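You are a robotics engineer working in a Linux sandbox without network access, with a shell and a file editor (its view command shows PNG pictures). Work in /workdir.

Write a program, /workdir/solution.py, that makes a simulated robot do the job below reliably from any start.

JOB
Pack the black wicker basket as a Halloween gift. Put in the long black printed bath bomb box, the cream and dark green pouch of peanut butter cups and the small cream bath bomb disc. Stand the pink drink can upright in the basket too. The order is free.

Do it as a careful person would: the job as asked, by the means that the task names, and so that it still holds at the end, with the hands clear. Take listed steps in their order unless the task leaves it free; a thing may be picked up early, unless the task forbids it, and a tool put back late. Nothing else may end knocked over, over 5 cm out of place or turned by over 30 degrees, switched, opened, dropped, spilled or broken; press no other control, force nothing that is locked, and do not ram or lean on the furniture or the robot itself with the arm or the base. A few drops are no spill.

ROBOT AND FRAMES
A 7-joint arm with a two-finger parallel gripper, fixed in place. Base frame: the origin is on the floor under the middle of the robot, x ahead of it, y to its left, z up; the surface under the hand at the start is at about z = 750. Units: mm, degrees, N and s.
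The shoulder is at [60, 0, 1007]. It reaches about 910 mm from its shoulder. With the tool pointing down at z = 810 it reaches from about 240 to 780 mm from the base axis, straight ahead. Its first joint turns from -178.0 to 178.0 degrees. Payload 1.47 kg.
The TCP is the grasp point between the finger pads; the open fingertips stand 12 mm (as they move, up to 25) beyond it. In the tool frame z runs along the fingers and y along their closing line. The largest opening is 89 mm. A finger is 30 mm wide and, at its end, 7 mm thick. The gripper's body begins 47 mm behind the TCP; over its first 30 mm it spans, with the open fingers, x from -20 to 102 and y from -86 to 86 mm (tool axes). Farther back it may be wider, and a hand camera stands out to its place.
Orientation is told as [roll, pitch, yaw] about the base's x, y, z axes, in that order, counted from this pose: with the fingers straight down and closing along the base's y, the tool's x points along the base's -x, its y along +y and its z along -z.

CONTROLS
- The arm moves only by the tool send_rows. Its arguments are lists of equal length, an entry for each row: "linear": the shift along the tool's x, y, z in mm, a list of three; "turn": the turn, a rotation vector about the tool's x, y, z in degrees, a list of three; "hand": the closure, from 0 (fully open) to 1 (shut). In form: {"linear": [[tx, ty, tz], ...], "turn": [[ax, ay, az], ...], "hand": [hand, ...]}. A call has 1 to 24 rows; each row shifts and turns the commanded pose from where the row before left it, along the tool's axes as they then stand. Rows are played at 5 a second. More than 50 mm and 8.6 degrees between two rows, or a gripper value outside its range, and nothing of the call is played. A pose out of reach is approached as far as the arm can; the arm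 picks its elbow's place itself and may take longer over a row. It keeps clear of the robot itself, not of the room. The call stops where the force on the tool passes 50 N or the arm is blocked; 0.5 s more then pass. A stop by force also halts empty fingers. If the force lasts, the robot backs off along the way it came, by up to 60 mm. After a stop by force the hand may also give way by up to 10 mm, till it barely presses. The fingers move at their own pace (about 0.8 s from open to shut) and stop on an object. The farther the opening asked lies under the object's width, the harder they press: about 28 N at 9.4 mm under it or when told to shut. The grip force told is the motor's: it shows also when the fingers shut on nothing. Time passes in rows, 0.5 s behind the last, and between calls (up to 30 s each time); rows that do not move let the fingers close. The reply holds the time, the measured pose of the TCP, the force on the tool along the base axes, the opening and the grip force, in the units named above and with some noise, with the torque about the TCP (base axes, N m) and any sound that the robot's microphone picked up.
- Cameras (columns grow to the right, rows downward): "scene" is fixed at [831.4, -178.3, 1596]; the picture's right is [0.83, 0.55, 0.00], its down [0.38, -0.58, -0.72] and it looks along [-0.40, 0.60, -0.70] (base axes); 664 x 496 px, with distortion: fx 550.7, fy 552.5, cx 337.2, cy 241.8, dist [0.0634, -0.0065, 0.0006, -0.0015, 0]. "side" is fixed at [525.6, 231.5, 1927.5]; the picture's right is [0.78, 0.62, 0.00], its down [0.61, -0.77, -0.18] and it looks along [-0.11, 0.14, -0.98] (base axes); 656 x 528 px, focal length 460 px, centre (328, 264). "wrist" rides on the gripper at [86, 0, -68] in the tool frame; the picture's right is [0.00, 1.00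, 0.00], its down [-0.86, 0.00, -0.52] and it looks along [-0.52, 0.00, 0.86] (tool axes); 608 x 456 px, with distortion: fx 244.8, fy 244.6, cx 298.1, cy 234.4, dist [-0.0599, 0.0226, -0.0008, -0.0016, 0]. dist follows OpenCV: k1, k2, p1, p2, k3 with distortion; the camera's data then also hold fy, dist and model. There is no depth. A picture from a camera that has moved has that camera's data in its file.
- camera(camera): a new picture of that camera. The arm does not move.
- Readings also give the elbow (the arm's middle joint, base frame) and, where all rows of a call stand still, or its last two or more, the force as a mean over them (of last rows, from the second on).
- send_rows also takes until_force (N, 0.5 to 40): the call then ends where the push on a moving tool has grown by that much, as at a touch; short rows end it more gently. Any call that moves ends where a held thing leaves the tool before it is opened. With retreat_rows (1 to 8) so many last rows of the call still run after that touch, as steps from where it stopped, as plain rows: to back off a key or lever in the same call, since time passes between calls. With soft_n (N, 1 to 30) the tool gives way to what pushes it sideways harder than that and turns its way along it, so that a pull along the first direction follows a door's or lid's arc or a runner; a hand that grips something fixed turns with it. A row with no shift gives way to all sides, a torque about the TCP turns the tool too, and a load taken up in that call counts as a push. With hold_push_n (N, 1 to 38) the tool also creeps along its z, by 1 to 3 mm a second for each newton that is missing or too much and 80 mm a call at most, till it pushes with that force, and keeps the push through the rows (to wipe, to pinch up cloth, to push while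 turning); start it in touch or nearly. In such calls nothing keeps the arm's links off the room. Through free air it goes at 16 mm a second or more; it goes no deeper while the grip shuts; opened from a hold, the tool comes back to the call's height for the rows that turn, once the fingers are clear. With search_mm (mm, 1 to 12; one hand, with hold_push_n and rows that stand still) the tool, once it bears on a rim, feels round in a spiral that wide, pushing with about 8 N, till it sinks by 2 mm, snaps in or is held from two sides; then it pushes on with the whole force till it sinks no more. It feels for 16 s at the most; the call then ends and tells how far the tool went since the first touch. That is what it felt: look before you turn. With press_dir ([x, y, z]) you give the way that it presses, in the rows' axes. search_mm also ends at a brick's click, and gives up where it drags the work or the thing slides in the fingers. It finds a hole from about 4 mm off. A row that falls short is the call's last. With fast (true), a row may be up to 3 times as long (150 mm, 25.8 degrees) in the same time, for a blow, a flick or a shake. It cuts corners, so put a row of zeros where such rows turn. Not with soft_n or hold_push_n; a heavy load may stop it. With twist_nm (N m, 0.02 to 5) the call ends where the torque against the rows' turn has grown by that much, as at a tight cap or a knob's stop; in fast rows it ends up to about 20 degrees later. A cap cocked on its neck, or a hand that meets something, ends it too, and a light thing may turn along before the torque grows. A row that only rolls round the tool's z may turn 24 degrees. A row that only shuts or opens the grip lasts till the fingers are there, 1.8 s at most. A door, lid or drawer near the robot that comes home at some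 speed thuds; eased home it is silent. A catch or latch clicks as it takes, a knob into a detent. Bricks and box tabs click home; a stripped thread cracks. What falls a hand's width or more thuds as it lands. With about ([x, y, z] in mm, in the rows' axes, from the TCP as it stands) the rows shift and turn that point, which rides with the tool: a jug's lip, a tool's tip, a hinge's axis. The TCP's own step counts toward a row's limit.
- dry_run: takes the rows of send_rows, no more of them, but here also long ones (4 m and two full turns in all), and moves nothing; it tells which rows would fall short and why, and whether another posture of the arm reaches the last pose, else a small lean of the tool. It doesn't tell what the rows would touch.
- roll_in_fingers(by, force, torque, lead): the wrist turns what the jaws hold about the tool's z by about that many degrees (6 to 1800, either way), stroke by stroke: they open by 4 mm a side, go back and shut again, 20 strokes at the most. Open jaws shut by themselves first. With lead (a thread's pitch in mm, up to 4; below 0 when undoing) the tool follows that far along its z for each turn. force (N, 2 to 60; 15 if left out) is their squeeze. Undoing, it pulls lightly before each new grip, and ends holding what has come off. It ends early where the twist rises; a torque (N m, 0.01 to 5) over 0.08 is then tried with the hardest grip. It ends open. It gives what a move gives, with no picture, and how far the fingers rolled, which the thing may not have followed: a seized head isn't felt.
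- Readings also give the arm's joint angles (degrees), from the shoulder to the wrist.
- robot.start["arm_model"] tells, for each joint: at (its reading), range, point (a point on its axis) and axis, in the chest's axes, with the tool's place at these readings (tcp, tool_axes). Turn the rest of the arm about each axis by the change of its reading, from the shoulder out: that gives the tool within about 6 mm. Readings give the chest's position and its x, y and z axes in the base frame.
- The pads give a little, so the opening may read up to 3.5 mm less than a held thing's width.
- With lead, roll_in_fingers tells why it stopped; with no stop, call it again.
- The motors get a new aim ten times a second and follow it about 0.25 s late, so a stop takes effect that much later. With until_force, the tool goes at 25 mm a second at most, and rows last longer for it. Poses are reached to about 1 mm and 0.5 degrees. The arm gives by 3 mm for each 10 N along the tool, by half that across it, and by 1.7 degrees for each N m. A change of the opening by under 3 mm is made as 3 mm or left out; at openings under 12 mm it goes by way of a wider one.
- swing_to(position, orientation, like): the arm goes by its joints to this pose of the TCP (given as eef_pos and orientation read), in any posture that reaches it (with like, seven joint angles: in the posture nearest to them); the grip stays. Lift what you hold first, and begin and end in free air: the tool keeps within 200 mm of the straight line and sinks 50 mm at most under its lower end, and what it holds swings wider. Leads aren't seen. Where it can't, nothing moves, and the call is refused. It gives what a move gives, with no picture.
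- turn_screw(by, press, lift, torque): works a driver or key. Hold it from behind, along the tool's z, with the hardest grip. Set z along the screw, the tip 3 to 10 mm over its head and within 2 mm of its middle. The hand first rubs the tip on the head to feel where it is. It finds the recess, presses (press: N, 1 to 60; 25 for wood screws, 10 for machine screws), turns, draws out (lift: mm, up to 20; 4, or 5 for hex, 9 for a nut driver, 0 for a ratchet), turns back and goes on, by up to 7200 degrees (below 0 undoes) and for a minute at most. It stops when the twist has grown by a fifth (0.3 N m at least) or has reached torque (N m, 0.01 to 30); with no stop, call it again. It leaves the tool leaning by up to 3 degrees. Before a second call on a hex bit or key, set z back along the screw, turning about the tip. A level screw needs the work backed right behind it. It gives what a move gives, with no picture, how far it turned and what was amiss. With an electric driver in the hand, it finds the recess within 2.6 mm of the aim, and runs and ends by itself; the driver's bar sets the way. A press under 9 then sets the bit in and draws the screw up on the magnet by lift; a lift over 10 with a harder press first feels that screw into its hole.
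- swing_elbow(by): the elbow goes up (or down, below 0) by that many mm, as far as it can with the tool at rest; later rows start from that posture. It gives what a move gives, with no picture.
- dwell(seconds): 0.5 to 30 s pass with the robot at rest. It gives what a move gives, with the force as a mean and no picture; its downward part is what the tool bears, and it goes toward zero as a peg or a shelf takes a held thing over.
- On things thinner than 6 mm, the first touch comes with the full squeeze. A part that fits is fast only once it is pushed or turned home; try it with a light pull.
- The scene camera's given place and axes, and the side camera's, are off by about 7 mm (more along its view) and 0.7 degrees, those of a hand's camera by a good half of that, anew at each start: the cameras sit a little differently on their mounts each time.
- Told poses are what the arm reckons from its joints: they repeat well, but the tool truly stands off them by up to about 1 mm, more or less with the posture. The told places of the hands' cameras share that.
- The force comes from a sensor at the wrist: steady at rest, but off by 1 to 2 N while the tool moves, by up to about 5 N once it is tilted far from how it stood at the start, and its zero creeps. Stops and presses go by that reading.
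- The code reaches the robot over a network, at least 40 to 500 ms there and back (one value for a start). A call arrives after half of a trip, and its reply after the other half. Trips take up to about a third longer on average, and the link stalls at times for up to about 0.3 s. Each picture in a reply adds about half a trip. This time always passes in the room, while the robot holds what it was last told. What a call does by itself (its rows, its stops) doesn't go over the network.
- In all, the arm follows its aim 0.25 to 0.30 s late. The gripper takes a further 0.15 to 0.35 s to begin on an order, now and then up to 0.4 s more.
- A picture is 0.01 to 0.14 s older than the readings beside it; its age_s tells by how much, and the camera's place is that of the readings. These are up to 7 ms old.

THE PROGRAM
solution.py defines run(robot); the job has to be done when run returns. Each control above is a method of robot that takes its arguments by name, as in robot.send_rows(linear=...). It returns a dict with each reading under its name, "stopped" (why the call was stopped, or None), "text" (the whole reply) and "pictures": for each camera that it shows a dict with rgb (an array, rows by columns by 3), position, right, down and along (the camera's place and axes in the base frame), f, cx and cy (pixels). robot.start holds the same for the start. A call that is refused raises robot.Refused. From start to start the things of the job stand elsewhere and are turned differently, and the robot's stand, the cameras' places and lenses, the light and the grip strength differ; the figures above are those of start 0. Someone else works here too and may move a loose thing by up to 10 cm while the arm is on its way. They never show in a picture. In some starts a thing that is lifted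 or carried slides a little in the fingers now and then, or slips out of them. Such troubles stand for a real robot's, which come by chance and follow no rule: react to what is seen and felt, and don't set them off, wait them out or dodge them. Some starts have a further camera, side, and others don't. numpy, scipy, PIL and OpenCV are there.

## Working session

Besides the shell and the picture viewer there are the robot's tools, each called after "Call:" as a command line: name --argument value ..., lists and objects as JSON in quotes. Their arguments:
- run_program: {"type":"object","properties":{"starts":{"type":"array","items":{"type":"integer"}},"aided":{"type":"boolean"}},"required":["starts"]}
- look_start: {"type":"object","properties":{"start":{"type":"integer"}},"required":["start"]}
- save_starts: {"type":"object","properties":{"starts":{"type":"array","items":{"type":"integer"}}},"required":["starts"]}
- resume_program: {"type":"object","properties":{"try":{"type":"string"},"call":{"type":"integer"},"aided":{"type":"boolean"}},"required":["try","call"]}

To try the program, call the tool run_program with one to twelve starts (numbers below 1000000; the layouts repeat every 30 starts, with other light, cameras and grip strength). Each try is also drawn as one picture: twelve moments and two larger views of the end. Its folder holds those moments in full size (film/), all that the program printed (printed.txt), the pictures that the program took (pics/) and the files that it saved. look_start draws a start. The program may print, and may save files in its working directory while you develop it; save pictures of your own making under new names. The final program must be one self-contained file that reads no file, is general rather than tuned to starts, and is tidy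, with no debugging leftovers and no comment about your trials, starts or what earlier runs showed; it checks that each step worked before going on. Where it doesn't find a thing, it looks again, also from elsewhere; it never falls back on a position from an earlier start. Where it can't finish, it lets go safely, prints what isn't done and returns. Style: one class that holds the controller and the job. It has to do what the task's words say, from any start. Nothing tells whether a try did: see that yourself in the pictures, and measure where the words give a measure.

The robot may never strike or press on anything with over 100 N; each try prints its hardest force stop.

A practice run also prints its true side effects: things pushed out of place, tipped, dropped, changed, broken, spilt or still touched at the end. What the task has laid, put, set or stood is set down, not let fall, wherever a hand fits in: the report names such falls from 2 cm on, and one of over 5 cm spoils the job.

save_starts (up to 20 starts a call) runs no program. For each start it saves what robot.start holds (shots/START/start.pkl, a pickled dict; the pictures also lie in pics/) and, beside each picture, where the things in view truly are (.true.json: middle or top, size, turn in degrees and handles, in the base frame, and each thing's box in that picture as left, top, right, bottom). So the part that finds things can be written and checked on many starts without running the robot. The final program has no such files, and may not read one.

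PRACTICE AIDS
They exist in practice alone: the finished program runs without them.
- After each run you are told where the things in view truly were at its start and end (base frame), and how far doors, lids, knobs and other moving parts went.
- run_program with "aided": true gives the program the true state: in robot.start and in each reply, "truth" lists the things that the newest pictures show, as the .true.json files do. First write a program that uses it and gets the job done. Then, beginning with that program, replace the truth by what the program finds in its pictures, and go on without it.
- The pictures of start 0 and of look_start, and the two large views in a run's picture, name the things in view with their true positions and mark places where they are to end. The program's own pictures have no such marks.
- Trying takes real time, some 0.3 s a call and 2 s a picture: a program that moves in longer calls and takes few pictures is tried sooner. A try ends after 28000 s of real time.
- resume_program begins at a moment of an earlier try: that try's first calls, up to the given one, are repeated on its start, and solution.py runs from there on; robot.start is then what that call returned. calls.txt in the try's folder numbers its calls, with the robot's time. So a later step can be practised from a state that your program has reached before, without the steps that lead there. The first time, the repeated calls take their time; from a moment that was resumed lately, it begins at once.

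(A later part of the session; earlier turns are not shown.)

View /workdir/v/a.png

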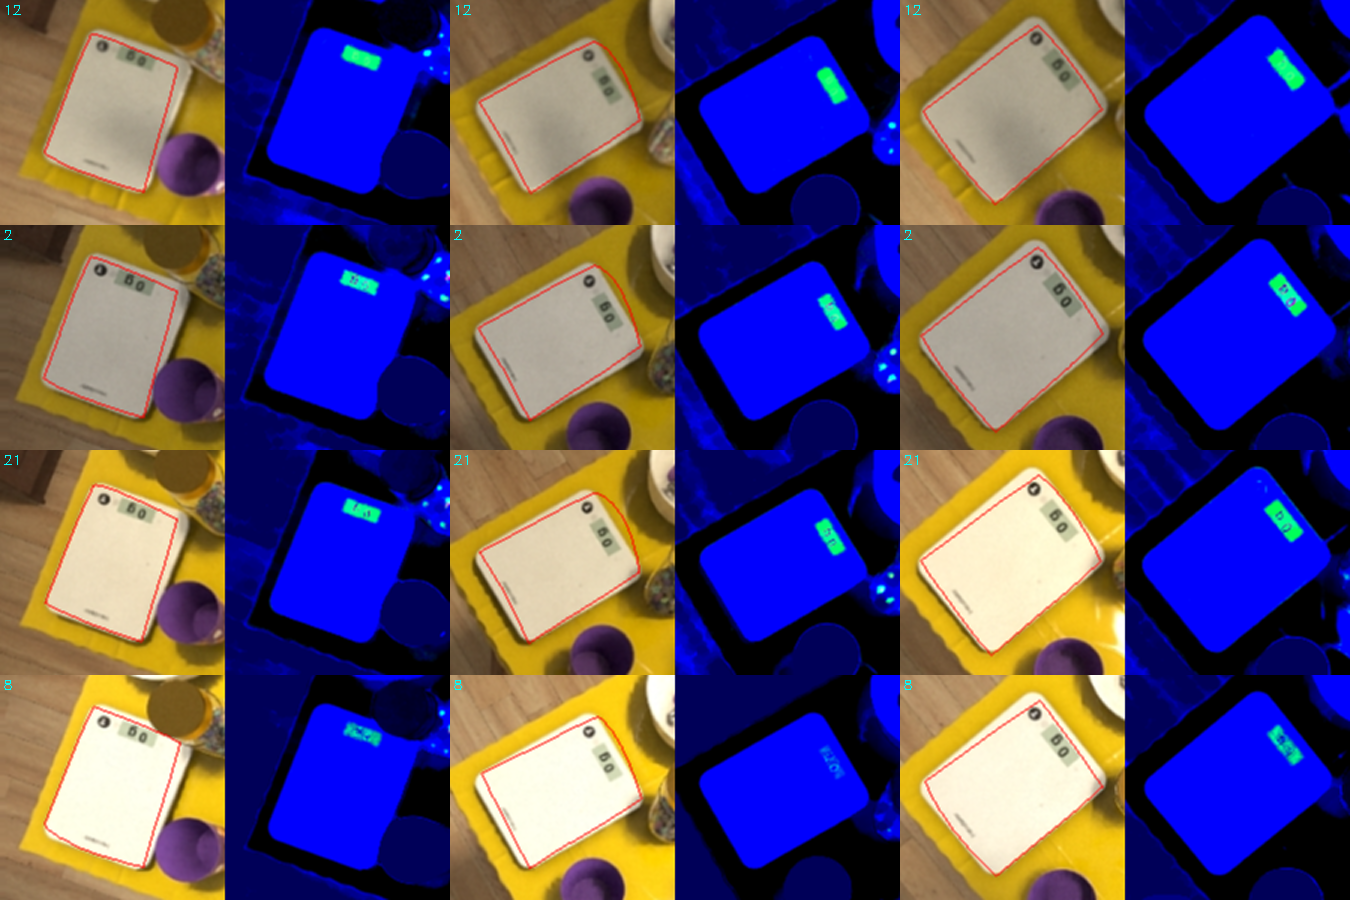

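```bash
cd /workdir && wc -l core.py tail.py && cat mk.sh && sed -n 1,420p core.py
```

```text
 1064 core.py
   78 tail.py
 1142 total
cat core.py tail.py > solution.py
"""Pack the Halloween basket: bath bomb disc, bath bomb box, drink can (upright) and pouch.

The hand's camera surveys the table. Shape models are fitted to the outlines in its pictures,
and everything else on the table becomes a height map. Each thing is then gripped, carried and
set down along a path that is checked for reach and room, and the basket is looked at again.
Lengths are in mm, angles in degrees, forces in N.
"""
import itertools
from types import SimpleNamespace as Record

import cv2
import numpy as np
from scipy.optimize import least_squares
from scipy.spatial import ConvexHull
from scipy.spatial.transform import Rotation


# ---------------------------------------------------------------- geometry helpers

def unit(v):
    return v / np.maximum(np.linalg.norm(v, axis=-1, keepdims=True), 1e-9)


def dot(a, b):
    return np.sum(a * b, axis=-1)


def turn(axes, degrees):
    return Rotation.from_euler(axes, degrees, degrees=True).as_matrix()


def wrap(degrees, period=360):
    return (degrees + period / 2) % period - period / 2


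def ramp(x, zero, one):
    return np.clip((x - zero) / (one - zero), 0, 1)


def round_kernel(radius):
    return cv2.getStructuringElement(cv2.MORPH_ELLIPSE, (2 * radius + 1, 2 * radius + 1))


def corners(xs, ys, zs):
    return np.array(list(itertools.product(xs, ys, zs)), float)


def circle(radius, z):
    a = np.radians(np.arange(0, 360, 18))
    return np.c_[radius * np.cos(a), radius * np.sin(a), np.full(len(a), z)]


def rounded_rectangle(half_x, half_y, radius, z):
    a = np.radians([0, 30, 60, 90])
    quarter = np.c_[half_x - radius + radius * np.cos(a), half_y - radius + radius * np.sin(a)]
    return np.array([[sx * x, sy * y, z] for sx in (-1, 1) for sy in (-1, 1) for x, y in quarter])


def lens(half_x, back, front, seam, z):
    """Cross-section of the pouch: two arcs that meet in its side seams."""
    t = np.array([-1, -0.75, -0.4, 0, 0.4, 0.75, 1])
    return np.array([[half_x * s, seam + (y - seam) * (1 - s * s), z] for s in t for y in (back, front)])


def skin(parts, spacing):
    """Points spread over the surfaces of convex parts."""
    points = []
    for part in parts:
        for a, b, c in part[ConvexHull(part).simplices]:
            n = int(max(np.linalg.norm([b - a, c - a, c - b], axis=1)) / spacing * 2) + 1
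            i, j = np.triu_indices(n + 1)
            points.append(a + np.outer(i, b - a) / n + np.outer(n - j, c - a) / n)
    points = np.concatenate(list(parts) + points)
    keep = np.unique(np.round(points / spacing), axis=0, return_index=True)[1]
    return np.concatenate(list(parts) + [points[keep]])


# ---------------------------------------------------------------- the robot

SHOULDER = np.array([60.0, 0.0, 1007.0])
UPPER_ARM, FOREARM = 297.7, 351.2
WRIST_BACK, WRIST_SIDE = 247.0, 76.0   # from the TCP to the middle of the wrist
MAX_SPAN, MIN_SPAN = 641.0, 215.0      # usable distances from shoulder to wrist
HAND_DOWN = np.diag([-1.0, 1.0, -1.0])
FULL_OPENING = 89.0
UP = np.array([0.0, 0.0, 1.0])
HAND_BODY = [
    np.r_[corners((-20, 20), (-52, 52), (-47,)), corners((-36, 36), (-52, 52), (-100, -150))],
    np.r_[circle(50, -150), circle(55, -290)],                    # wrist
    corners((-58, -30), (-20, 20), (-85, -165)),                  # box on the hand's back
    corners((66, 108), (-20, 20), (-100, -48)),                   # camera
    np.r_[corners((75, 105), (-10, 10), (-100,)), corners((30, 55), (-10, 10), (-160,))],
]


def finger_parts(opening):
    """Convex parts of both fingers and their links, in the tool frame."""
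    pad = opening / 2
    joint = -91 + np.sqrt(55**2 - (pad - 9) ** 2)
    parts = []
    for s in (-1, 1):
        tip = corners((-15, 15), (s * pad, s * (pad + 7)), (joint + 61,))
        root = corners((-15, 15), (s * pad, s * (pad + 13)), (joint + 24,))
        knob = corners((-16, 16), (s * (pad + 33),), (joint + 13,))
        knuckle = corners((-16, 16), (s * (pad + 12), s * (pad + 41)), (joint,))
        pivot = corners((-17, 17), (s * 20, s * 52), (-97,))
        parts += [np.r_[tip, root], np.r_[root, knob, knuckle], np.r_[knuckle, pivot]]
    return parts


def posture(pos, rot):
    """Elbow-up joint angles for tool poses, and the wrist's place as seen from the shoulder."""
    x, z = rot[..., 0], rot[..., 2]
    wrist = back = pos - WRIST_BACK * z - SHOULDER
    for _ in range(8):
        span = np.clip(np.linalg.norm(wrist, axis=-1), 60, UPPER_ARM + FOREARM - 0.01)
        swing = np.arctan2(wrist[..., 1], wrist[..., 0])
        rise = np.arctan2(wrist[..., 2], np.hypot(wrist[..., 0], wrist[..., 1]))
        upper = rise + np.arccos((UPPER_ARM**2 + span**2 - FOREARM**2) / (2 * UPPER_ARM * span))
        lower = rise - np.arccos((FOREARM**2 + span**2 - UPPER_ARM**2) / (2 * FOREARM * span)) - np.radians(12.75)
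        fore = np.stack([np.cos(lower) * np.cos(swing), np.cos(lower) * np.sin(swing), np.sin(lower)], -1)
        side = np.stack([-np.sin(swing), np.cos(swing), 0 * swing], -1)
        ahead = unit(np.cross(z, side))
        bend = dot(fore, ahead)[..., None]
        sideways = fore - dot(fore, z)[..., None] * z - bend * ahead
        out = unit(ahead * (bend**2 + 0.02) + sideways * bend)    # damped where the wrist is straight
        wrist = back - WRIST_SIDE * out
    hinge = np.cross(out, z)
    shoulder = np.radians(79.84) - upper
    joints = [swing, shoulder, 0 * swing, np.pi / 2 - shoulder - lower,
              np.arctan2(dot(np.cross(side, hinge), fore), dot(side, hinge)),
              np.arctan2(dot(fore, out), dot(fore, z)),
              np.arctan2(dot(np.cross(out, x), z), dot(out, x))]
    return np.degrees(np.stack(joints, -1)), wrist


def reachable(pos, rot):
    joints, wrist = posture(pos, rot)
    span = np.linalg.norm(wrist, axis=-1)
    return ((span < MAX_SPAN) & (span > MIN_SPAN) & (np.hypot(wrist[..., 0], wrist[..., 1]) > 170)
            & (wrist[..., 2] > -90) & (abs(joints[..., 0]) < 125) & (abs(joints[..., 4]) < 100)
            & (joints[..., 5] > -15) & (joints[..., 5] < 135) & (abs(joints[..., 6]) < 155))


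def drawn_in(pos, rot):
    """The tool positions, moved towards the robot as far as the arm's length needs."""
    pos = np.array(pos, float)
    inward = -unit((pos - SHOULDER) * [1, 1, 0])
    for _ in range(12):
        excess = np.linalg.norm(posture(pos, rot)[1], axis=-1) - (MAX_SPAN - 1)
        if np.all(excess < 0.3):
            break
        pos += inward * np.maximum(excess, 0)[..., None]
    return pos


# ---------------------------------------------------------------- the things

TABLE_Z = 750.0
BASKET_FLOOR_Z = 756.0
RIM_HEIGHT, HANDLE_HEIGHT = 144.0, 193.0
_POUCH_TOP = np.r_[lens(78, -14, 28, -1, 28), lens(82, 14, 19, -3, 97.5)]

# Convex parts of each thing as it stands, about its middle, with x along its length.
SHAPES = {
    "basket": [np.r_[rounded_rectangle(163, 113, 22, -72), rounded_rectangle(184, 134, 22, 64),
                     rounded_rectangle(180, 130, 22, 72)]],
    "disc": [(np.r_[circle(25, -8), circle(25, 8)][:, [0, 2, 1]] - [0, 0, 1.5]).clip([-25, -8, -23.5])],
    "box": [corners((-126, 126), (-18, 18), (-54, 54))],
    "can": [np.r_[circle(27, -57.5), circle(33, -50), circle(33, 44), circle(27, 57.5)]],
    "pouch": [np.r_[lens(70, -26, 30, 0, -97.5), lens(75, -35, 37, 0, -40), lens(78, -14, 28, -1, 28)],
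              _POUCH_TOP[_POUCH_TOP[:, 0] <= 0], _POUCH_TOP[_POUCH_TOP[:, 0] >= 0]],
}
TITLES = {"disc": "bath bomb disc", "box": "bath bomb box", "can": "drink can",
          "pouch": "pouch of peanut butter cups"}

# The ways a thing can rest: its turn from standing, its middle's height, the period of its yaw.
RESTS = {
    "basket": {"standing": (np.eye(3), 72, 180)},
    "disc": {"standing": (np.eye(3), 23.5, 180), "lying": (turn("x", 90), 8, 15)},
    "box": {"standing": (np.eye(3), 54, 180), "lying": (turn("x", 90), 18, 180)},
    "can": {"standing": (np.eye(3), 57.5, 15), "lying": (turn("y", 90), 33, 180)},
    "pouch": {"standing": (np.eye(3), 97.5, 360), "lying": (turn("x", 94), 30, 360)},
}

# Grips on a resting thing: directions of the fingers' flat sides in its frame, width, opening
# to come with, height of the TCP over its foot, and the TCP's offsets along and across it.
GRIPS = {
    ("disc", "standing"): [Record(yaws=(0, 180), width=16, opening=48, height=33, along=(0,), across=0),
                           Record(yaws=(90, 270), width=50, opening=76, height=31, along=(0,), across=0)],
    ("disc", "lying"): [Record(yaws=range(0, 360, 15), width=50, opening=76, height=26, along=(0,), across=0)],
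    ("box", "standing"): [Record(yaws=(0, 180), width=36, opening=76, height=80, along=(0, -25, 25), across=0)],
    ("can", "standing"): [Record(yaws=range(0, 360, 15), width=66, opening=89, height=85, along=(0,), across=0)],
    ("can", "lying"): [Record(yaws=(0, 180), width=66, opening=89, height=38, along=(0,), across=0)],
    ("pouch", "standing"): [Record(yaws=(0, 180), width=2, opening=76, height=178, along=(0,), across=14)],
}

# Where each thing is meant to stand (along and across the basket, turn), in the order of packing.
SLOTS = {"disc": (-85, -48, 0), "box": (0, -19, -9), "can": (-76, 59, 0), "pouch": (66, 49, -9)}

# Viewpoints of the survey: azimuth from the table's middle, radius, height, tilt and roll.
SURVEY = ([(a, 450, 1230, 33, 0) for a in (-60, -20, 20, 60)] + [(a, 660, 1190, 28, 0) for a in (51, 17, -17, -51)]
          + [(-25, 520, 1150, 5, -100), (25, 520, 1150, 5, 100)])

# The map of the table: square cells, rows along y and columns along x.
CELL = 4.0
MAP_ORIGIN = np.array([-500.0, -1100.0])
MAP_SIZE = (425, 550)
MAP_X, MAP_Y = np.meshgrid(MAP_ORIGIN[0] + CELL * np.arange(MAP_SIZE[0]),
                           MAP_ORIGIN[1] + CELL * np.arange(MAP_SIZE[1]))
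MAP_RADIUS = np.hypot(MAP_X - SHOULDER[0], MAP_Y - SHOULDER[1])
LEVEL, LEVELS = 6.0, 70       # the room above the table is mapped in layers
TRAVEL_Z = 1130.0             # the empty hand swings at this height or above
CARRY_GAP = 35.0              # room kept under a carried thing, which may hang lower than planned


def placed(name, rest, xy, yaw, inside=False):
    """A thing resting on the table or on the basket's floor."""
    tipped, height, _ = RESTS[name][rest]
    c, s = np.cos(np.radians(yaw)), np.sin(np.radians(yaw))
    frame = np.array([[c, -s, 0], [s, c, 0], [0, 0, 1]])
    ground = BASKET_FLOOR_Z if inside else TABLE_Z
    return Record(name=name, rest=rest, yaw=yaw, inside=inside, ground=ground, frame=frame,
                  rot=frame @ tipped, pos=np.array([xy[0], xy[1], ground + height]))


def parts_of(thing):
    return [part @ thing.rot.T + thing.pos for part in SHAPES[thing.name]]


def visible_parts(thing):
    """The parts that stand out in a picture: of the black box in the black basket, only its printed top."""
    parts = parts_of(thing)
    if thing.name == "box" and thing.inside:
        return [parts[0][parts[0][:, 2] > thing.pos[2]]]
    return parts


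def to_cells(points):
    return np.round((points[..., :2] - MAP_ORIGIN) / CELL).astype(np.int32)


def bearing(point):
    return np.degrees(np.arctan2(point[1] - SHOULDER[1], point[0] - SHOULDER[0]))


def viewpoint(azimuth, radius, z, tilt, roll=0):
    """A tool pose over the table. Rolled by 0, the camera is on the hand's far side; tilted by 31, it looks down."""
    pos = SHOULDER * [1, 1, 0] + turn("z", azimuth) @ [radius, 0, z]
    return pos, turn("z", azimuth + roll) @ turn("y", -tilt) @ turn("z", 180) @ HAND_DOWN


def upward(pos, rot, z):
    """The path straight up to height z, as far as the arm's length lets it be straight."""
    rises = np.linspace(0, max(z - pos[2], 0), 2 + int(max(z - pos[2], 0) / 25))
    rots = np.tile(rot, (len(rises), 1, 1))
    return drawn_in(pos + np.outer(rises, UP), rots), rots


def across(start, goal, long_way):
    """The path between two tool poses, round the robot; the hand spins the short or the long way."""
    change = goal[1] @ start[1].T
    x, y, z, w = Rotation.from_matrix(change).as_quat()
    spin = wrap(2 * np.degrees(np.arctan2(z, w)))
    tip = Rotation.from_matrix(turn("z", -spin) @ change).as_rotvec()
    spin -= 360 * np.sign(spin) * long_way
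    t = np.linspace(0, 1, 2 + int(max(np.linalg.norm(goal[0] - start[0]) / 25, abs(spin) / 6,
                                      np.degrees(np.linalg.norm(tip)) / 3)))
    rots = turn("z", spin * t[:, None]) @ Rotation.from_rotvec(np.outer(t, tip)).as_matrix() @ start[1]
    ends = [[bearing(p), np.hypot(*(p - SHOULDER)[:2]), p[2]] for p in (start[0], goal[0])]
    azimuth, radius, z = np.linspace(*ends, len(t)).T
    pos = np.c_[radius * np.cos(np.radians(azimuth)), radius * np.sin(np.radians(azimuth)), z] + SHOULDER * [1, 1, 0]
    return drawn_in(pos, rots), rots


def joined(*paths):
    return tuple(np.concatenate(halves) for halves in zip(*paths))


def part_of(path, start, end):
    return path[0][start:end], path[1][start:end]


def backward(path):
    return path[0][::-1], path[1][::-1]


def swept(points, path):
    """Points of the tool frame at each pose of the path."""
    return points @ path[1].transpose(0, 2, 1) + path[0][:, None]


def squeeze(room, wanted):
    """The cost of having less room than wanted."""
    return np.where(room < 1, np.inf, 150 * np.maximum(1 - room / wanted, 0) ** 2)


class Setback(Exception):
    """A step did not go as planned; the scene has to be looked at afresh."""


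class BasketPacker:
    def __init__(self, robot):
        self.robot = robot
        self.note(robot.start)
        self.closure = 0.0
        self.mount = None                     # correction of the hand camera's told pose
        self.cloth_colour = np.array([190.0, 155.0, 15.0])
        self.things = {}
        self.basket = None
        self.held = None
        self.table = None
        self.clutter = None
        self.skins = {name: skin(parts, 10) for name, parts in SHAPES.items() if name != "basket"}
        self.handled = set()
        self.last_seen = {}
        self.hand_skins = {}
        self.room_map = None

    # ------------------------------------------------------------ pictures

    def look(self):
        picture = self.robot.camera(camera="wrist")["pictures"]["wrist"]
        hidden = finger_parts(self.opening) + HAND_BODY[:1]
        if self.held:
            hidden += [1.15 * part @ self.held.rot.T + self.held.pos for part in SHAPES[self.held.name]]
        return self.make_view(picture, [part @ self.rot.T + self.pos for part in hidden])

    def make_view(self, picture, hidden=()):
        """An undistorted picture with its colour classes; hidden are parts that block the view."""
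        lens_matrix = np.array([[picture["f"], 0, picture["cx"]],
                                [0, picture.get("fy", picture["f"]), picture["cy"]], [0, 0, 1]])
        rgb = np.ascontiguousarray(picture["rgb"], np.uint8)
        rgb = cv2.undistort(rgb, lens_matrix, np.array(picture.get("dist", [0] * 5), float))
        view = Record(rgb=rgb, lens=lens_matrix, hidden=hidden, told_eye=np.array(picture["position"], float),
                      told_axes=np.c_[picture["right"], picture["down"], picture["along"]])
        self.classify(view)
        self.aim(view)
        return view

    def aim(self, view):
        """Set the view's projection from the mount correction, and mask what the hand hides."""
        mount = np.zeros(6) if self.mount is None else self.mount
        view.eye = view.told_eye + view.told_axes @ mount[:3]
        view.project = view.lens @ (view.told_axes @ Rotation.from_rotvec(mount[3:], degrees=True).as_matrix()).T
        view.free = (view.rgb.max(axis=2) > 0) & ~self.mask(view, view.hidden, 22 if self.mount is None else 9)

    def classify(self, view):
        """Soft colour classes of the pixels, with the yellow cloth as the reference for the light."""
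        rgb = view.rgb.astype(np.float32) + 1
        red, green, blue = rgb.transpose(2, 0, 1)
        yellow = (blue < 0.33 * green) & (green > 0.68 * red) & (green < 1.05 * red) & (red > 70)
        if yellow.sum() > 8000:
            self.cloth_colour = np.median(rgb[yellow], axis=0)
        cast = float(self.cloth_colour[1] / self.cloth_colour[0] / 0.84)
        g, b = green / red / cast, blue / green / cast
        light = np.maximum(red, green) / float(self.cloth_colour[0])
        view.cloth = ramp(b, 0.55, 0.25) * ramp(g, 0.66, 0.74) * ramp(g, 1.02, 0.95) * ramp(light, 0.3, 0.5)
        view.dark = ramp(light, 0.55, 0.3) * (1 - view.cloth)
        pale = ramp(b, 0.25, 0.55) * ramp(light, 0.3, 0.45)
        view.green = pale * ramp(g - 0.3 * b, 0.74, 0.8) * ramp(red, 250, 235)
        view.cream = pale * ramp(g - 0.17 * b, 0.7, 0.745) * (1 - view.green)
        view.teal = ramp(g, 1.05, 1.2) * ramp(light, 0.65, 0.5) * ramp(light, 0.08, 0.14)
        view.pink = ramp(g - 0.2 * b, 0.65, 0.6) * ramp(b, 0.45, 0.65) * ramp(light, 0.3, 0.45)
        view.orange = ramp(g, 0.72, 0.62) * ramp(b, 0.65, 0.45) * ramp(light, 0.3, 0.45)

    @staticmethod
    def outlines(view, parts):
        """The parts' convex outlines in the picture, in sixteenths of a pixel."""
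        outlines = []
        for part in parts:
            q = (part - view.eye) @ view.project.T
            if q[:, 2].max() > 10:
                pixels = q[:, :2] / np.maximum(q[:, 2:], 10)
                outlines.append(cv2.convexHull(np.round(pixels * 16).astype(np.int32)))
        return outlines

    def mask(self, view, parts, grow=0):
        mask = np.zeros(view.rgb.shape[:2], np.uint8)
        for outline in self.outlines(view, parts):
            cv2.fillConvexPoly(mask, outline, 1, cv2.LINE_8, 4)
        return (cv2.dilate(mask, round_kernel(grow)) if grow else mask) > 0

    @staticmethod
    def on_map(view, image, z, interpolation=cv2.INTER_LINEAR):
        """The image laid onto the map, as if all that it shows were at height z."""
        cell_to_ray = np.c_[[CELL, 0, 0], [0, CELL, 0], np.r_[MAP_ORIGIN, z] - view.eye]
        ahead = view.project[2] @ cell_to_ray
        laid = cv2.warpPerspective(image, view.project @ cell_to_ray, MAP_SIZE,
                                   flags=interpolation | cv2.WARP_INVERSE_MAP)
        return laid * (np.add.outer(ahead[1] * np.arange(MAP_SIZE[1]), ahead[0] * np.arange(MAP_SIZE[0]))
                       + ahead[2] > 10)

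    def calibrate(self, views):
        """Correct the camera's mount so that features seen in two views have rays that meet."""
        sift, features = cv2.SIFT_create(1500, contrastThreshold=0.02), []
        for view in views:
            points, descriptors = sift.detectAndCompute(cv2.cvtColor(view.rgb, cv2.COLOR_RGB2GRAY),
                                                        view.free.astype(np.uint8))
            rays = np.array([[*p.pt, 1] for p in points]).reshape(-1, 3) @ np.linalg.inv(view.lens).T
            features.append((rays, descriptors))
        pairs = []
        for (i, (rays_i, of_i)), (j, (rays_j, of_j)) in itertools.combinations(enumerate(features), 2):
            if min(len(rays_i), len(rays_j)) > 2:
                pairs += [(i, j, *rays_i[a.queryIdx], *rays_j[a.trainIdx])
                          for a, b in cv2.BFMatcher().knnMatch(of_i, of_j, k=2) if a.distance < 0.7 * b.distance]
        if len(pairs) < 60:
            return
        pairs = np.array(pairs)
        first, second = pairs[:, 0].astype(int), pairs[:, 1].astype(int)
        told_axes, told_eyes = np.array([v.told_axes for v in views]), np.array([v.told_eye for v in views])

        def misses(mount):
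            axes = told_axes @ Rotation.from_rotvec(mount[3:], degrees=True).as_matrix()
            eyes = told_eyes + told_axes @ mount[:3]
            ray_a = np.einsum("nij,nj->ni", axes[first], pairs[:, 2:5])
            ray_b = np.einsum("nij,nj->ni", axes[second], pairs[:, 5:8])
            normal_a, normal_b = (np.cross(eyes[second] - eyes[first], ray) for ray in (ray_a, ray_b))
            spread = np.sqrt(dot(normal_a, normal_a) + dot(normal_b, normal_b))
            return views[0].lens[0, 0] * dot(normal_a, ray_b) / spread
```

```bash
cd /workdir && sed -n 420,780p core.py
```

```text
            return views[0].lens[0, 0] * dot(normal_a, ray_b) / spread

        sound = abs(misses(np.zeros(6))) < 4
        likely_size = np.array([4, 4, 4, 0.4, 0.4, 0.4])
        self.mount = least_squares(lambda mount: np.r_[misses(mount)[sound], 0.3 * mount / likely_size],
                                   np.zeros(6), loss="cauchy", f_scale=0.4).x
        for view in views:
            self.aim(view)

    # ------------------------------------------------------------ finding things

    def evidence(self, view, name, inside):
        """Per pixel, how much it speaks for (up to 1) or against (down to -1) showing the thing."""
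        def kernel(mm):
            return round_kernel(int(round(mm * view.lens[0, 0] / max(view.eye[2] - TABLE_Z - 100, 120))))

        def in_basket(half_u, half_v, height):
            level = rounded_rectangle(half_u, half_v, 15, TABLE_Z + height - self.basket.pos[2])
            return self.mask(view, [level @ self.basket.rot.T + self.basket.pos])

        seen, ground = view.free, view.cloth
        if inside:
            others = [part for t in self.things.values() if t.inside and t.name != name for part in parts_of(t)]
            seen = seen & in_basket(171, 121, RIM_HEIGHT) & ~self.mask(view, others, 4)
            ground = np.maximum(view.cloth, view.dark)
        if name == "basket":
            own, gaps = np.maximum(view.dark, view.orange * cv2.dilate(view.dark, round_kernel(3))), 5
            ground = np.maximum(ground, 0.5)
        elif name == "box" and inside:
            seen = seen & in_basket(150, 100, 6)
            prints = cv2.morphologyEx(np.float32(view.dark < 0.9), cv2.MORPH_TOPHAT, kernel(12)) * seen
            own, gaps = cv2.dilate(prints, kernel(9)), 14
        elif name == "box":
            own, gaps = view.dark, 4
        elif name == "can":
            own, gaps = np.minimum(view.pink + view.cream + 0.6 * view.orange * (not inside), 1), 3
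        elif name == "pouch":
            own, gaps = np.minimum(view.cream + view.teal, 1), 6
        else:
            own, gaps = view.cream, 0
        own = cv2.morphologyEx(own * seen, cv2.MORPH_CLOSE, kernel(gaps))
        if name != "basket" and not inside:
            hull = self.mask(view, parts_of(self.basket), 2)
            seen = seen & ~(hull if name == "box" else hull & (own < 0.5))
        value = np.float32((own - (1 - own) * (0.3 + 0.7 * ground)) * seen)
        return Record(view=view, seen=seen, value=value, smooth=cv2.GaussianBlur(value, (0, 0), 1.5))

    def support(self, clues, thing):
        """The evidence summed over the thing's outlines in all views."""
        total, parts = 0.0, visible_parts(thing)
        for clue in clues:
            outlines = self.outlines(clue.view, parts)
            if not outlines:
                continue
            points = np.concatenate(outlines)[:, 0] // 16
            left, top = np.maximum(points.min(axis=0) - 1, 0)
            right, bottom = np.maximum(points.max(axis=0) + 3, 0)
            window = clue.smooth[top:bottom, left:right]
            if window.size:
                cover = np.zeros(window.shape, np.uint8)
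                for outline in outlines:
                    cv2.fillConvexPoly(cover, outline - 16 * np.int32([left, top]), 255, cv2.LINE_AA, 4)
                total += float(np.vdot(window, cover)) / 255
        return total

    def refine(self, clues, thing, steps=(8, 4, 2, 1)):
        """Shift and turn the thing till its outlines have the best support, and rate the fit."""
        turn_per_mm = 57.3 / np.abs(np.concatenate(SHAPES[thing.name]) @ RESTS[thing.name][thing.rest][0].T)[:, :2].max()
        moves = [(1, 0, 0), (-1, 0, 0), (0, 1, 0), (0, -1, 0)]
        if RESTS[thing.name][thing.rest][2] >= 180:
            moves += [(0, 0, turn_per_mm), (0, 0, -turn_per_mm)]
        best = self.support(clues, thing)
        for step in steps:
            for _ in range(12):
                before = best
                for along, across, yaw in moves:
                    tried = placed(thing.name, thing.rest, thing.pos + thing.frame @ [step * along, step * across, 0],
                                   thing.yaw + step * yaw, thing.inside)
                    score = self.support(clues, tried)
                    if score > best + 0.05:
                        thing, best = tried, score
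                if best == before:
                    break
        return self.rate(clues, thing)

    def rate(self, clues, thing):
        """Give the thing a quality: its colour within its outlines, and bare ground just outside them."""
        within, around = [], []
        for clue in clues:
            view, parts = clue.view, visible_parts(thing)
            pixels_per_mm = view.lens[0, 0] / np.linalg.norm(thing.pos - view.eye)
            ring = (self.mask(view, parts, 2 + int(11 * pixels_per_mm))
                    & ~self.mask(view, parts, 1 + int(2 * pixels_per_mm)))
            cover = self.mask(view, parts) & clue.seen
            within.append([layer[cover] for layer in (clue.value, view.pink, view.green, view.cloth)])
            around.append(clue.value[ring & clue.seen])
        within, around = np.concatenate(within, axis=1), np.concatenate(around)
        thing.pixels = within.shape[1]
        thing.fill, thing.pink, thing.green, thing.bare = within.sum(axis=1) / (thing.pixels + 20)
        thing.spill = (around + 1).sum() / (2 * len(around) + 1)
        thing.quality = thing.fill - thing.spill
        return thing

    def search(self, views, name, inside):
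        """Fits of the thing at its most likely places, on the table or in the basket, best first."""
        clues = [self.evidence(view, name, inside) for view in views]
        region = self.table & (MAP_RADIUS < 1000)
        if name != "basket":
            u, v = self.basket_coordinates(self.basket)
            within = (abs(u) < 160) & (abs(v) < 110)
            region = within if inside else region & ~within
        fits = []
        for rest, (_, height, period) in RESTS[name].items():
            z = (BASKET_FLOOR_Z if inside else TABLE_Z) + height
            votes = sum(self.on_map(clue.view, clue.value, z) for clue in clues)
            voters = sum(self.on_map(clue.view, clue.seen.astype(np.float32), z) for clue in clues)
            votes = (votes / (voters + 0.5)).astype(np.float32)
            yaws = np.arange(0, min(period, 180), 15)
            matches = np.array([cv2.filter2D(votes, -1, self.footprint_kernel(name, rest, yaw)) for yaw in yaws])
            match = np.where(region, matches.max(axis=0), -9)
            for _ in range(4):
                row, column = np.unravel_index(match.argmax(), match.shape)
                xy, yaw = (MAP_X[row, column], MAP_Y[row, column]), yaws[matches[:, row, column].argmax()]
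                fits += [self.refine(clues, placed(name, rest, xy, yaw + flip, inside))
                         for flip in range(0, max(period, 180), 180)]
                match[np.hypot(MAP_X - xy[0], MAP_Y - xy[1]) < 70] = -9
        return sorted(fits, key=lambda fit: -fit.quality)

    @staticmethod
    def footprint_kernel(name, rest, yaw):
        """A filter that answers to the thing's footprint standing out from its surroundings."""
        points = np.concatenate(parts_of(placed(name, rest, (0, 0), yaw)))[:, :2] / CELL
        half = int(np.abs(points).max()) + 6
        inner = np.zeros((2 * half + 1, 2 * half + 1), np.uint8)
        cv2.fillConvexPoly(inner, cv2.convexHull(np.round(points + half).astype(np.int32)), 1)
        ring = cv2.dilate(inner, round_kernel(5)) - cv2.dilate(inner, round_kernel(1))
        return (inner / inner.sum() - 0.6 * ring / ring.sum()).astype(np.float32)

    @staticmethod
    def basket_coordinates(basket):
        x, y = MAP_X - basket.pos[0], MAP_Y - basket.pos[1]
        return x * basket.frame[0, 0] + y * basket.frame[1, 0], x * basket.frame[0, 1] + y * basket.frame[1, 1]

    def cloth_cells(self, views):
        cells = sum(self.on_map(view, (view.cloth > 0.5) * view.free * np.float32(1), TABLE_Z) for view in views)
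        return cv2.morphologyEx((cells > 0.5).astype(np.uint8), cv2.MORPH_OPEN, round_kernel(4)) > 0

    def map_table(self, views):
        table = np.zeros(MAP_X.shape, np.uint8)
        cloth = cv2.findNonZero(self.cloth_cells(views).astype(np.uint8))
        if cloth is not None:
            cv2.fillConvexPoly(table, cv2.convexHull(cloth), 1)
        self.table = table > 0

    def map_clutter(self, views):
        """Heights of whatever else is on the table: columns that no view sees the cloth through."""
        known = [part for thing in (self.basket, *self.things.values()) for part in parts_of(thing)]
        known += [corners((u - 8, u + 8), (-62, 62), (60, HANDLE_HEIGHT - 70)) @ self.basket.rot.T + self.basket.pos
                  for u in (-180, 180)]
        verdicts = []
        for view in views:
            cloth = cv2.morphologyEx((view.cloth > 0.6).astype(np.uint8), cv2.MORPH_OPEN, round_kernel(2))
            verdicts.append((1 + cloth) * (view.free & ~self.mask(view, known, 4)).astype(np.uint8))
        standing = cv2.erode(self.table.astype(np.uint8), round_kernel(4)) > 0
        self.clutter = np.zeros(MAP_X.shape, np.float32)
        for z in np.arange(TABLE_Z + 10, TABLE_Z + 380, 10):
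            standing &= np.max([self.on_map(view, verdict, z, cv2.INTER_NEAREST)
                                for view, verdict in zip(views, verdicts)], axis=0) == 1
            standing = cv2.morphologyEx(standing.astype(np.uint8), cv2.MORPH_OPEN, round_kernel(1)) > 0
            self.clutter[standing] = z + 10

    @staticmethod
    def belief(fit, expected):
        """The fit's quality, less what speaks against it: its colours, lying, being far off or far from expected."""
        belief = fit.quality - 0.12 * (fit.rest == "lying") - 0.2 * ramp(np.hypot(*(fit.pos - SHOULDER)[:2]), 860, 1000)
        if fit.name == "can":
            belief -= ramp(fit.pink, 0.5, 0.7) + 0.5 * ramp(fit.pink, 0.1, 0)
        if fit.name == "pouch":
            belief -= ramp(fit.green, 0.25, 0.5)
        if expected is not None:
            belief += 0.12 * ramp(np.hypot(*(fit.pos - expected)[:2]), 300, 130)
        return belief

    def find(self, name, table_views, basket_views=()):
        """The most believable fit of the thing on the table or in the basket, or None."""
        fits = self.search(table_views, name, False)
        if name in self.handled:
            fits += self.search(basket_views, name, True)
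        best = max(fits, key=lambda fit: self.belief(fit, self.last_seen.get(name)))
        if self.belief(best, self.last_seen.get(name)) < 0.25:
            return None
        self.last_seen[name] = best.pos
        return best

    def refit(self, views, thing):
        return self.refine([self.evidence(view, thing.name, thing.inside) for view in views], thing, (4, 2, 1))

    def survey(self, offset):
        """Look over the whole table, and find the basket, the things and the clutter."""
        edge = np.where(self.table, MAP_RADIUS, np.inf).argmin()
        middle = bearing((MAP_X.flat[edge], MAP_Y.flat[edge]) if self.table.any() else self.pos) + offset
        views = []
        for azimuth, *rest in SURVEY:
            self.swing(*viewpoint(middle + azimuth, *rest))
            views.append(self.look())
        if self.mount is None:
            self.calibrate(views)
        self.map_table(views)
        basket = self.find("basket", views)
        if basket is None:
            raise Setback("the basket was not found")
        self.set_basket(basket)
        basket_views = self.inspect() if self.handled else ()
        self.things = {name: thing for name, thing in self.things.items() if thing.inside}
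        for name in ("pouch", "can", "disc", "box"):
            if name not in self.things:
                fit = self.find(name, views, basket_views)
                if fit:
                    self.things[name] = fit
        self.map_clutter(views)

    def inspect(self):
        """Look into the basket from both ends, and forget whatever is not in it as it was thought to be."""
        views = []
        for side in (-1, 1):
            spot = self.basket.pos + self.basket.frame @ [-40 * side, 0, 0]
            self.swing(*viewpoint(bearing(spot), np.hypot(*(spot - SHOULDER)[:2]), TRAVEL_Z, 15, 90 * side))
            if self.closure:
                self.open_to(FULL_OPENING)
            views.append(self.look())
        self.set_basket(self.refit(views, self.basket))
        for name, thing in list(self.things.items()):
            if thing.inside:
                fit = self.refit(views, thing)
                hidden = name in ("disc", "box") and fit.pixels < 150
                if not hidden and (fit.fill < 0.2 or (name == "can" and fit.quality < 0.25)):
                    del self.things[name]
        return views

    def set_basket(self, fit):
        """Take the basket's new pose, with its y axis away from the robot; its contents go along."""
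        old = self.basket
        flip = 180 if dot(fit.frame[:, 1], fit.pos - SHOULDER if old is None else old.frame[:, 1]) < 0 else 0
        self.basket = new = placed("basket", "standing", fit.pos, fit.yaw + flip)
        for name, thing in self.things.items():
            if thing.inside:
                xy = new.pos + new.frame @ old.frame.T @ (thing.pos - old.pos)
                self.things[name] = placed(name, thing.rest, xy, thing.yaw + new.yaw - old.yaw, True)

    # ------------------------------------------------------------ planning

    def map_room(self, without):
        """For each layer, how far each cell is from whatever reaches up into that layer."""
        heights = self.clutter.copy()
        u, v = np.abs(self.basket_coordinates(self.basket))
        wall = np.maximum.reduce([u - 158, v - 108, (u + v - 256) * 0.7])
        walled = (u < 187) & (v < 137) & (wall > -2)
        heights[(u < 187) & (v < 137)] = 0
        heights[walled] = TABLE_Z + RIM_HEIGHT * ramp(wall[walled], -4, 11)
        heights[(abs(u - 180) < 11) & (v < 62)] = TABLE_Z + HANDLE_HEIGHT
        for name, thing in self.things.items():
            if name != without:
                points = self.skins[name] @ thing.rot.T + thing.pos
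                tops = np.zeros(heights.shape, np.float32)
                np.maximum.at(tops, tuple(to_cells(points).T[::-1]), points[:, 2])
                heights = np.maximum(heights, cv2.morphologyEx(tops, cv2.MORPH_CLOSE, np.ones((5, 5))))
        layers = [cv2.distanceTransform(np.uint8(heights < TABLE_Z + LEVEL * (k - 1)), cv2.DIST_L2, 5)
                  for k in range(LEVELS)]
        self.room_map = np.uint8(CELL * (np.clip(layers, 0.5, 25) - 0.5))

    def room_cells(self, points):
        """The points' places in the flattened room map."""
        cells = to_cells(points).clip(60, np.array(MAP_SIZE) - 61)
        layer = ((points[..., 2] - TABLE_Z) / LEVEL).astype(np.int32).clip(1, LEVELS - 1)
        return (layer * MAP_SIZE[1] + cells[..., 1]) * MAP_SIZE[0] + cells[..., 0]

    def room(self, points):
        """The least sideways distance from the points to an obstacle."""
        return float(self.room_map.ravel()[self.room_cells(points)].min())

    def hand_skin(self, opening):
        if opening not in self.hand_skins:
            self.hand_skins[opening] = np.r_[skin(HAND_BODY, 16), skin(finger_parts(opening), 9)]
        return self.hand_skins[opening]

    def arm_room(self, path, opening):
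        """The room for the hand, the wrist and the forearm's underside along a path."""
        wrist = posture(*path)[1]
        forearm = np.concatenate([(SHOULDER + wrist * [share, share, 1])[:, None] + circle(45, -45 + 100 * (1 - share))
                                  for share in (1, 0.85, 0.7)], axis=1)
        return min(self.room(swept(self.hand_skin(opening), path)), self.room(forearm))

    def grips(self, thing):
        """The reachable grips on the thing that leave room for the open hand, cheapest first."""
        top = np.concatenate(parts_of(thing))[:, 2].max() - thing.ground
        leans = range(-39, 40, 3) if thing.name in ("box", "pouch") else (0,)
        found = []
        for kind in GRIPS[thing.name, thing.rest]:
            for tilt in range(-40, 41, 5):
                tilted = turn("y", tilt) @ HAND_DOWN
                height = max(kind.height, top + 7 - (np.concatenate(HAND_BODY) @ tilted[2]).min(),
                             3 - (np.concatenate(finger_parts(kind.width)) @ tilted[2]).min())
                if height > kind.height + 12:
                    continue
                yaw, lean, along = corners(kind.yaws, leans, kind.along).T
                level = thing.frame @ turn("z", yaw[:, None]) @ tilted
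                rot = thing.frame @ turn("xz", np.c_[lean, yaw]) @ tilted
                grasp = np.outer(along, [1, 0, 0]) + [0, 0, thing.ground + height - thing.pos[2]]
                pos = thing.pos + (grasp + [0, kind.across, 0]) @ thing.frame.T
                usable = reachable(pos, rot) & reachable(pos - 50 * rot[..., 2], rot) & reachable(pos + 15 * UP, rot)
                cost = (0.5 * abs(tilt) + 2 * abs(lean) + 15 * (lean != 0) + 0.6 * abs(along) + height - kind.height
                        + 0.1 * abs(posture(pos, rot)[0][:, 6]))
                for k in np.flatnonzero(usable):
                    hold = Record(name=thing.name, width=kind.width, rot=level[k].T @ thing.rot,
                                  pos=-level[k].T @ thing.frame @ grasp[k], lean=rot[k].T @ level[k],
                                  rest=thing.rest if thing.name == "disc" else "standing")
                    found.append(Record(cost=cost[k], pos=pos[k], rot=rot[k], opening=kind.opening, hold=hold,
                                        tilt=tilt, lean=lean[k]))
        return sorted(found, key=lambda grip: grip.cost)

    @staticmethod
    def approach(pos, rot):
        """The path from the travelling height to a grip; its last five poses run along the fingers."""
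        rots = np.tile(rot, (5, 1, 1))
        last = drawn_in(pos - np.outer([100, 75, 50, 25, 0], rot[:, 2]), rots), rots
        return joined(backward(upward(last[0][0], rot, TRAVEL_Z)), last)

    def slot(self, name):
        u, v, yaw = SLOTS[name]
        return placed(name, "standing", self.basket.pos + self.basket.frame @ [u, v, 0], self.basket.yaw + yaw, True)

    def packed(self, name):
        thing = self.things.get(name)
        return thing is not None and thing.inside and (name != "can" or thing.rest == "standing")

    def places(self, hold, inside):
        """The best spots for the held thing in the basket or on the table, at different turns, cheapest first."""
        name, rooms, found = hold.name, self.room_map.ravel(), []
        unclaimed = np.ones(MAP_X.shape, np.uint8)
        for other in SLOTS:
            if other != name and not self.packed(other):
                cv2.fillConvexPoly(unclaimed, cv2.convexHull(to_cells(np.concatenate(parts_of(self.slot(other))))), 0)
        to_claims = CELL * cv2.distanceTransform(unclaimed, cv2.DIST_L2, 5).clip(0, 9).ravel()
        u, v = np.abs(self.basket_coordinates(self.basket))
        if inside:
            wish, wanted, spots = self.slot(name), 20, np.flatnonzero((u < 150) & (v < 100))
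            spins = range(0, 360, 15) if name in ("disc", "can") else (0, 180, -9, 171, 9, 189)
        else:
            wish, wanted, spins = placed(name, "standing", self.last_seen[name], 0), 90, range(0, 360, 20)
            spots = np.flatnonzero((cv2.erode(np.uint8(self.table), round_kernel(30)) > 0) & ((u > 200) | (v > 150))
                                   & (MAP_RADIUS < 720) & (MAP_X % 20 == 0) & (MAP_Y % 20 == 0))
        column, row = to_cells(wish.pos)
        home = row * MAP_SIZE[0] + column
        moves = (spots - home)[:, None]
        shifts = np.c_[MAP_X.flat[spots] - MAP_X.flat[home], MAP_Y.flat[spots] - MAP_Y.flat[home], 0 * spots]
        for spin in spins:
            target = placed(name, hold.rest, wish.pos, wish.yaw + spin, inside)
            rot = target.rot @ hold.rot.T
            pos = target.pos - rot @ hold.pos
            own = np.unique(self.room_cells(self.skins[name] @ target.rot.T + target.pos))
            hand = np.unique(self.room_cells(self.hand_skin(self.release_opening(hold)) @ rot.T + pos))
```

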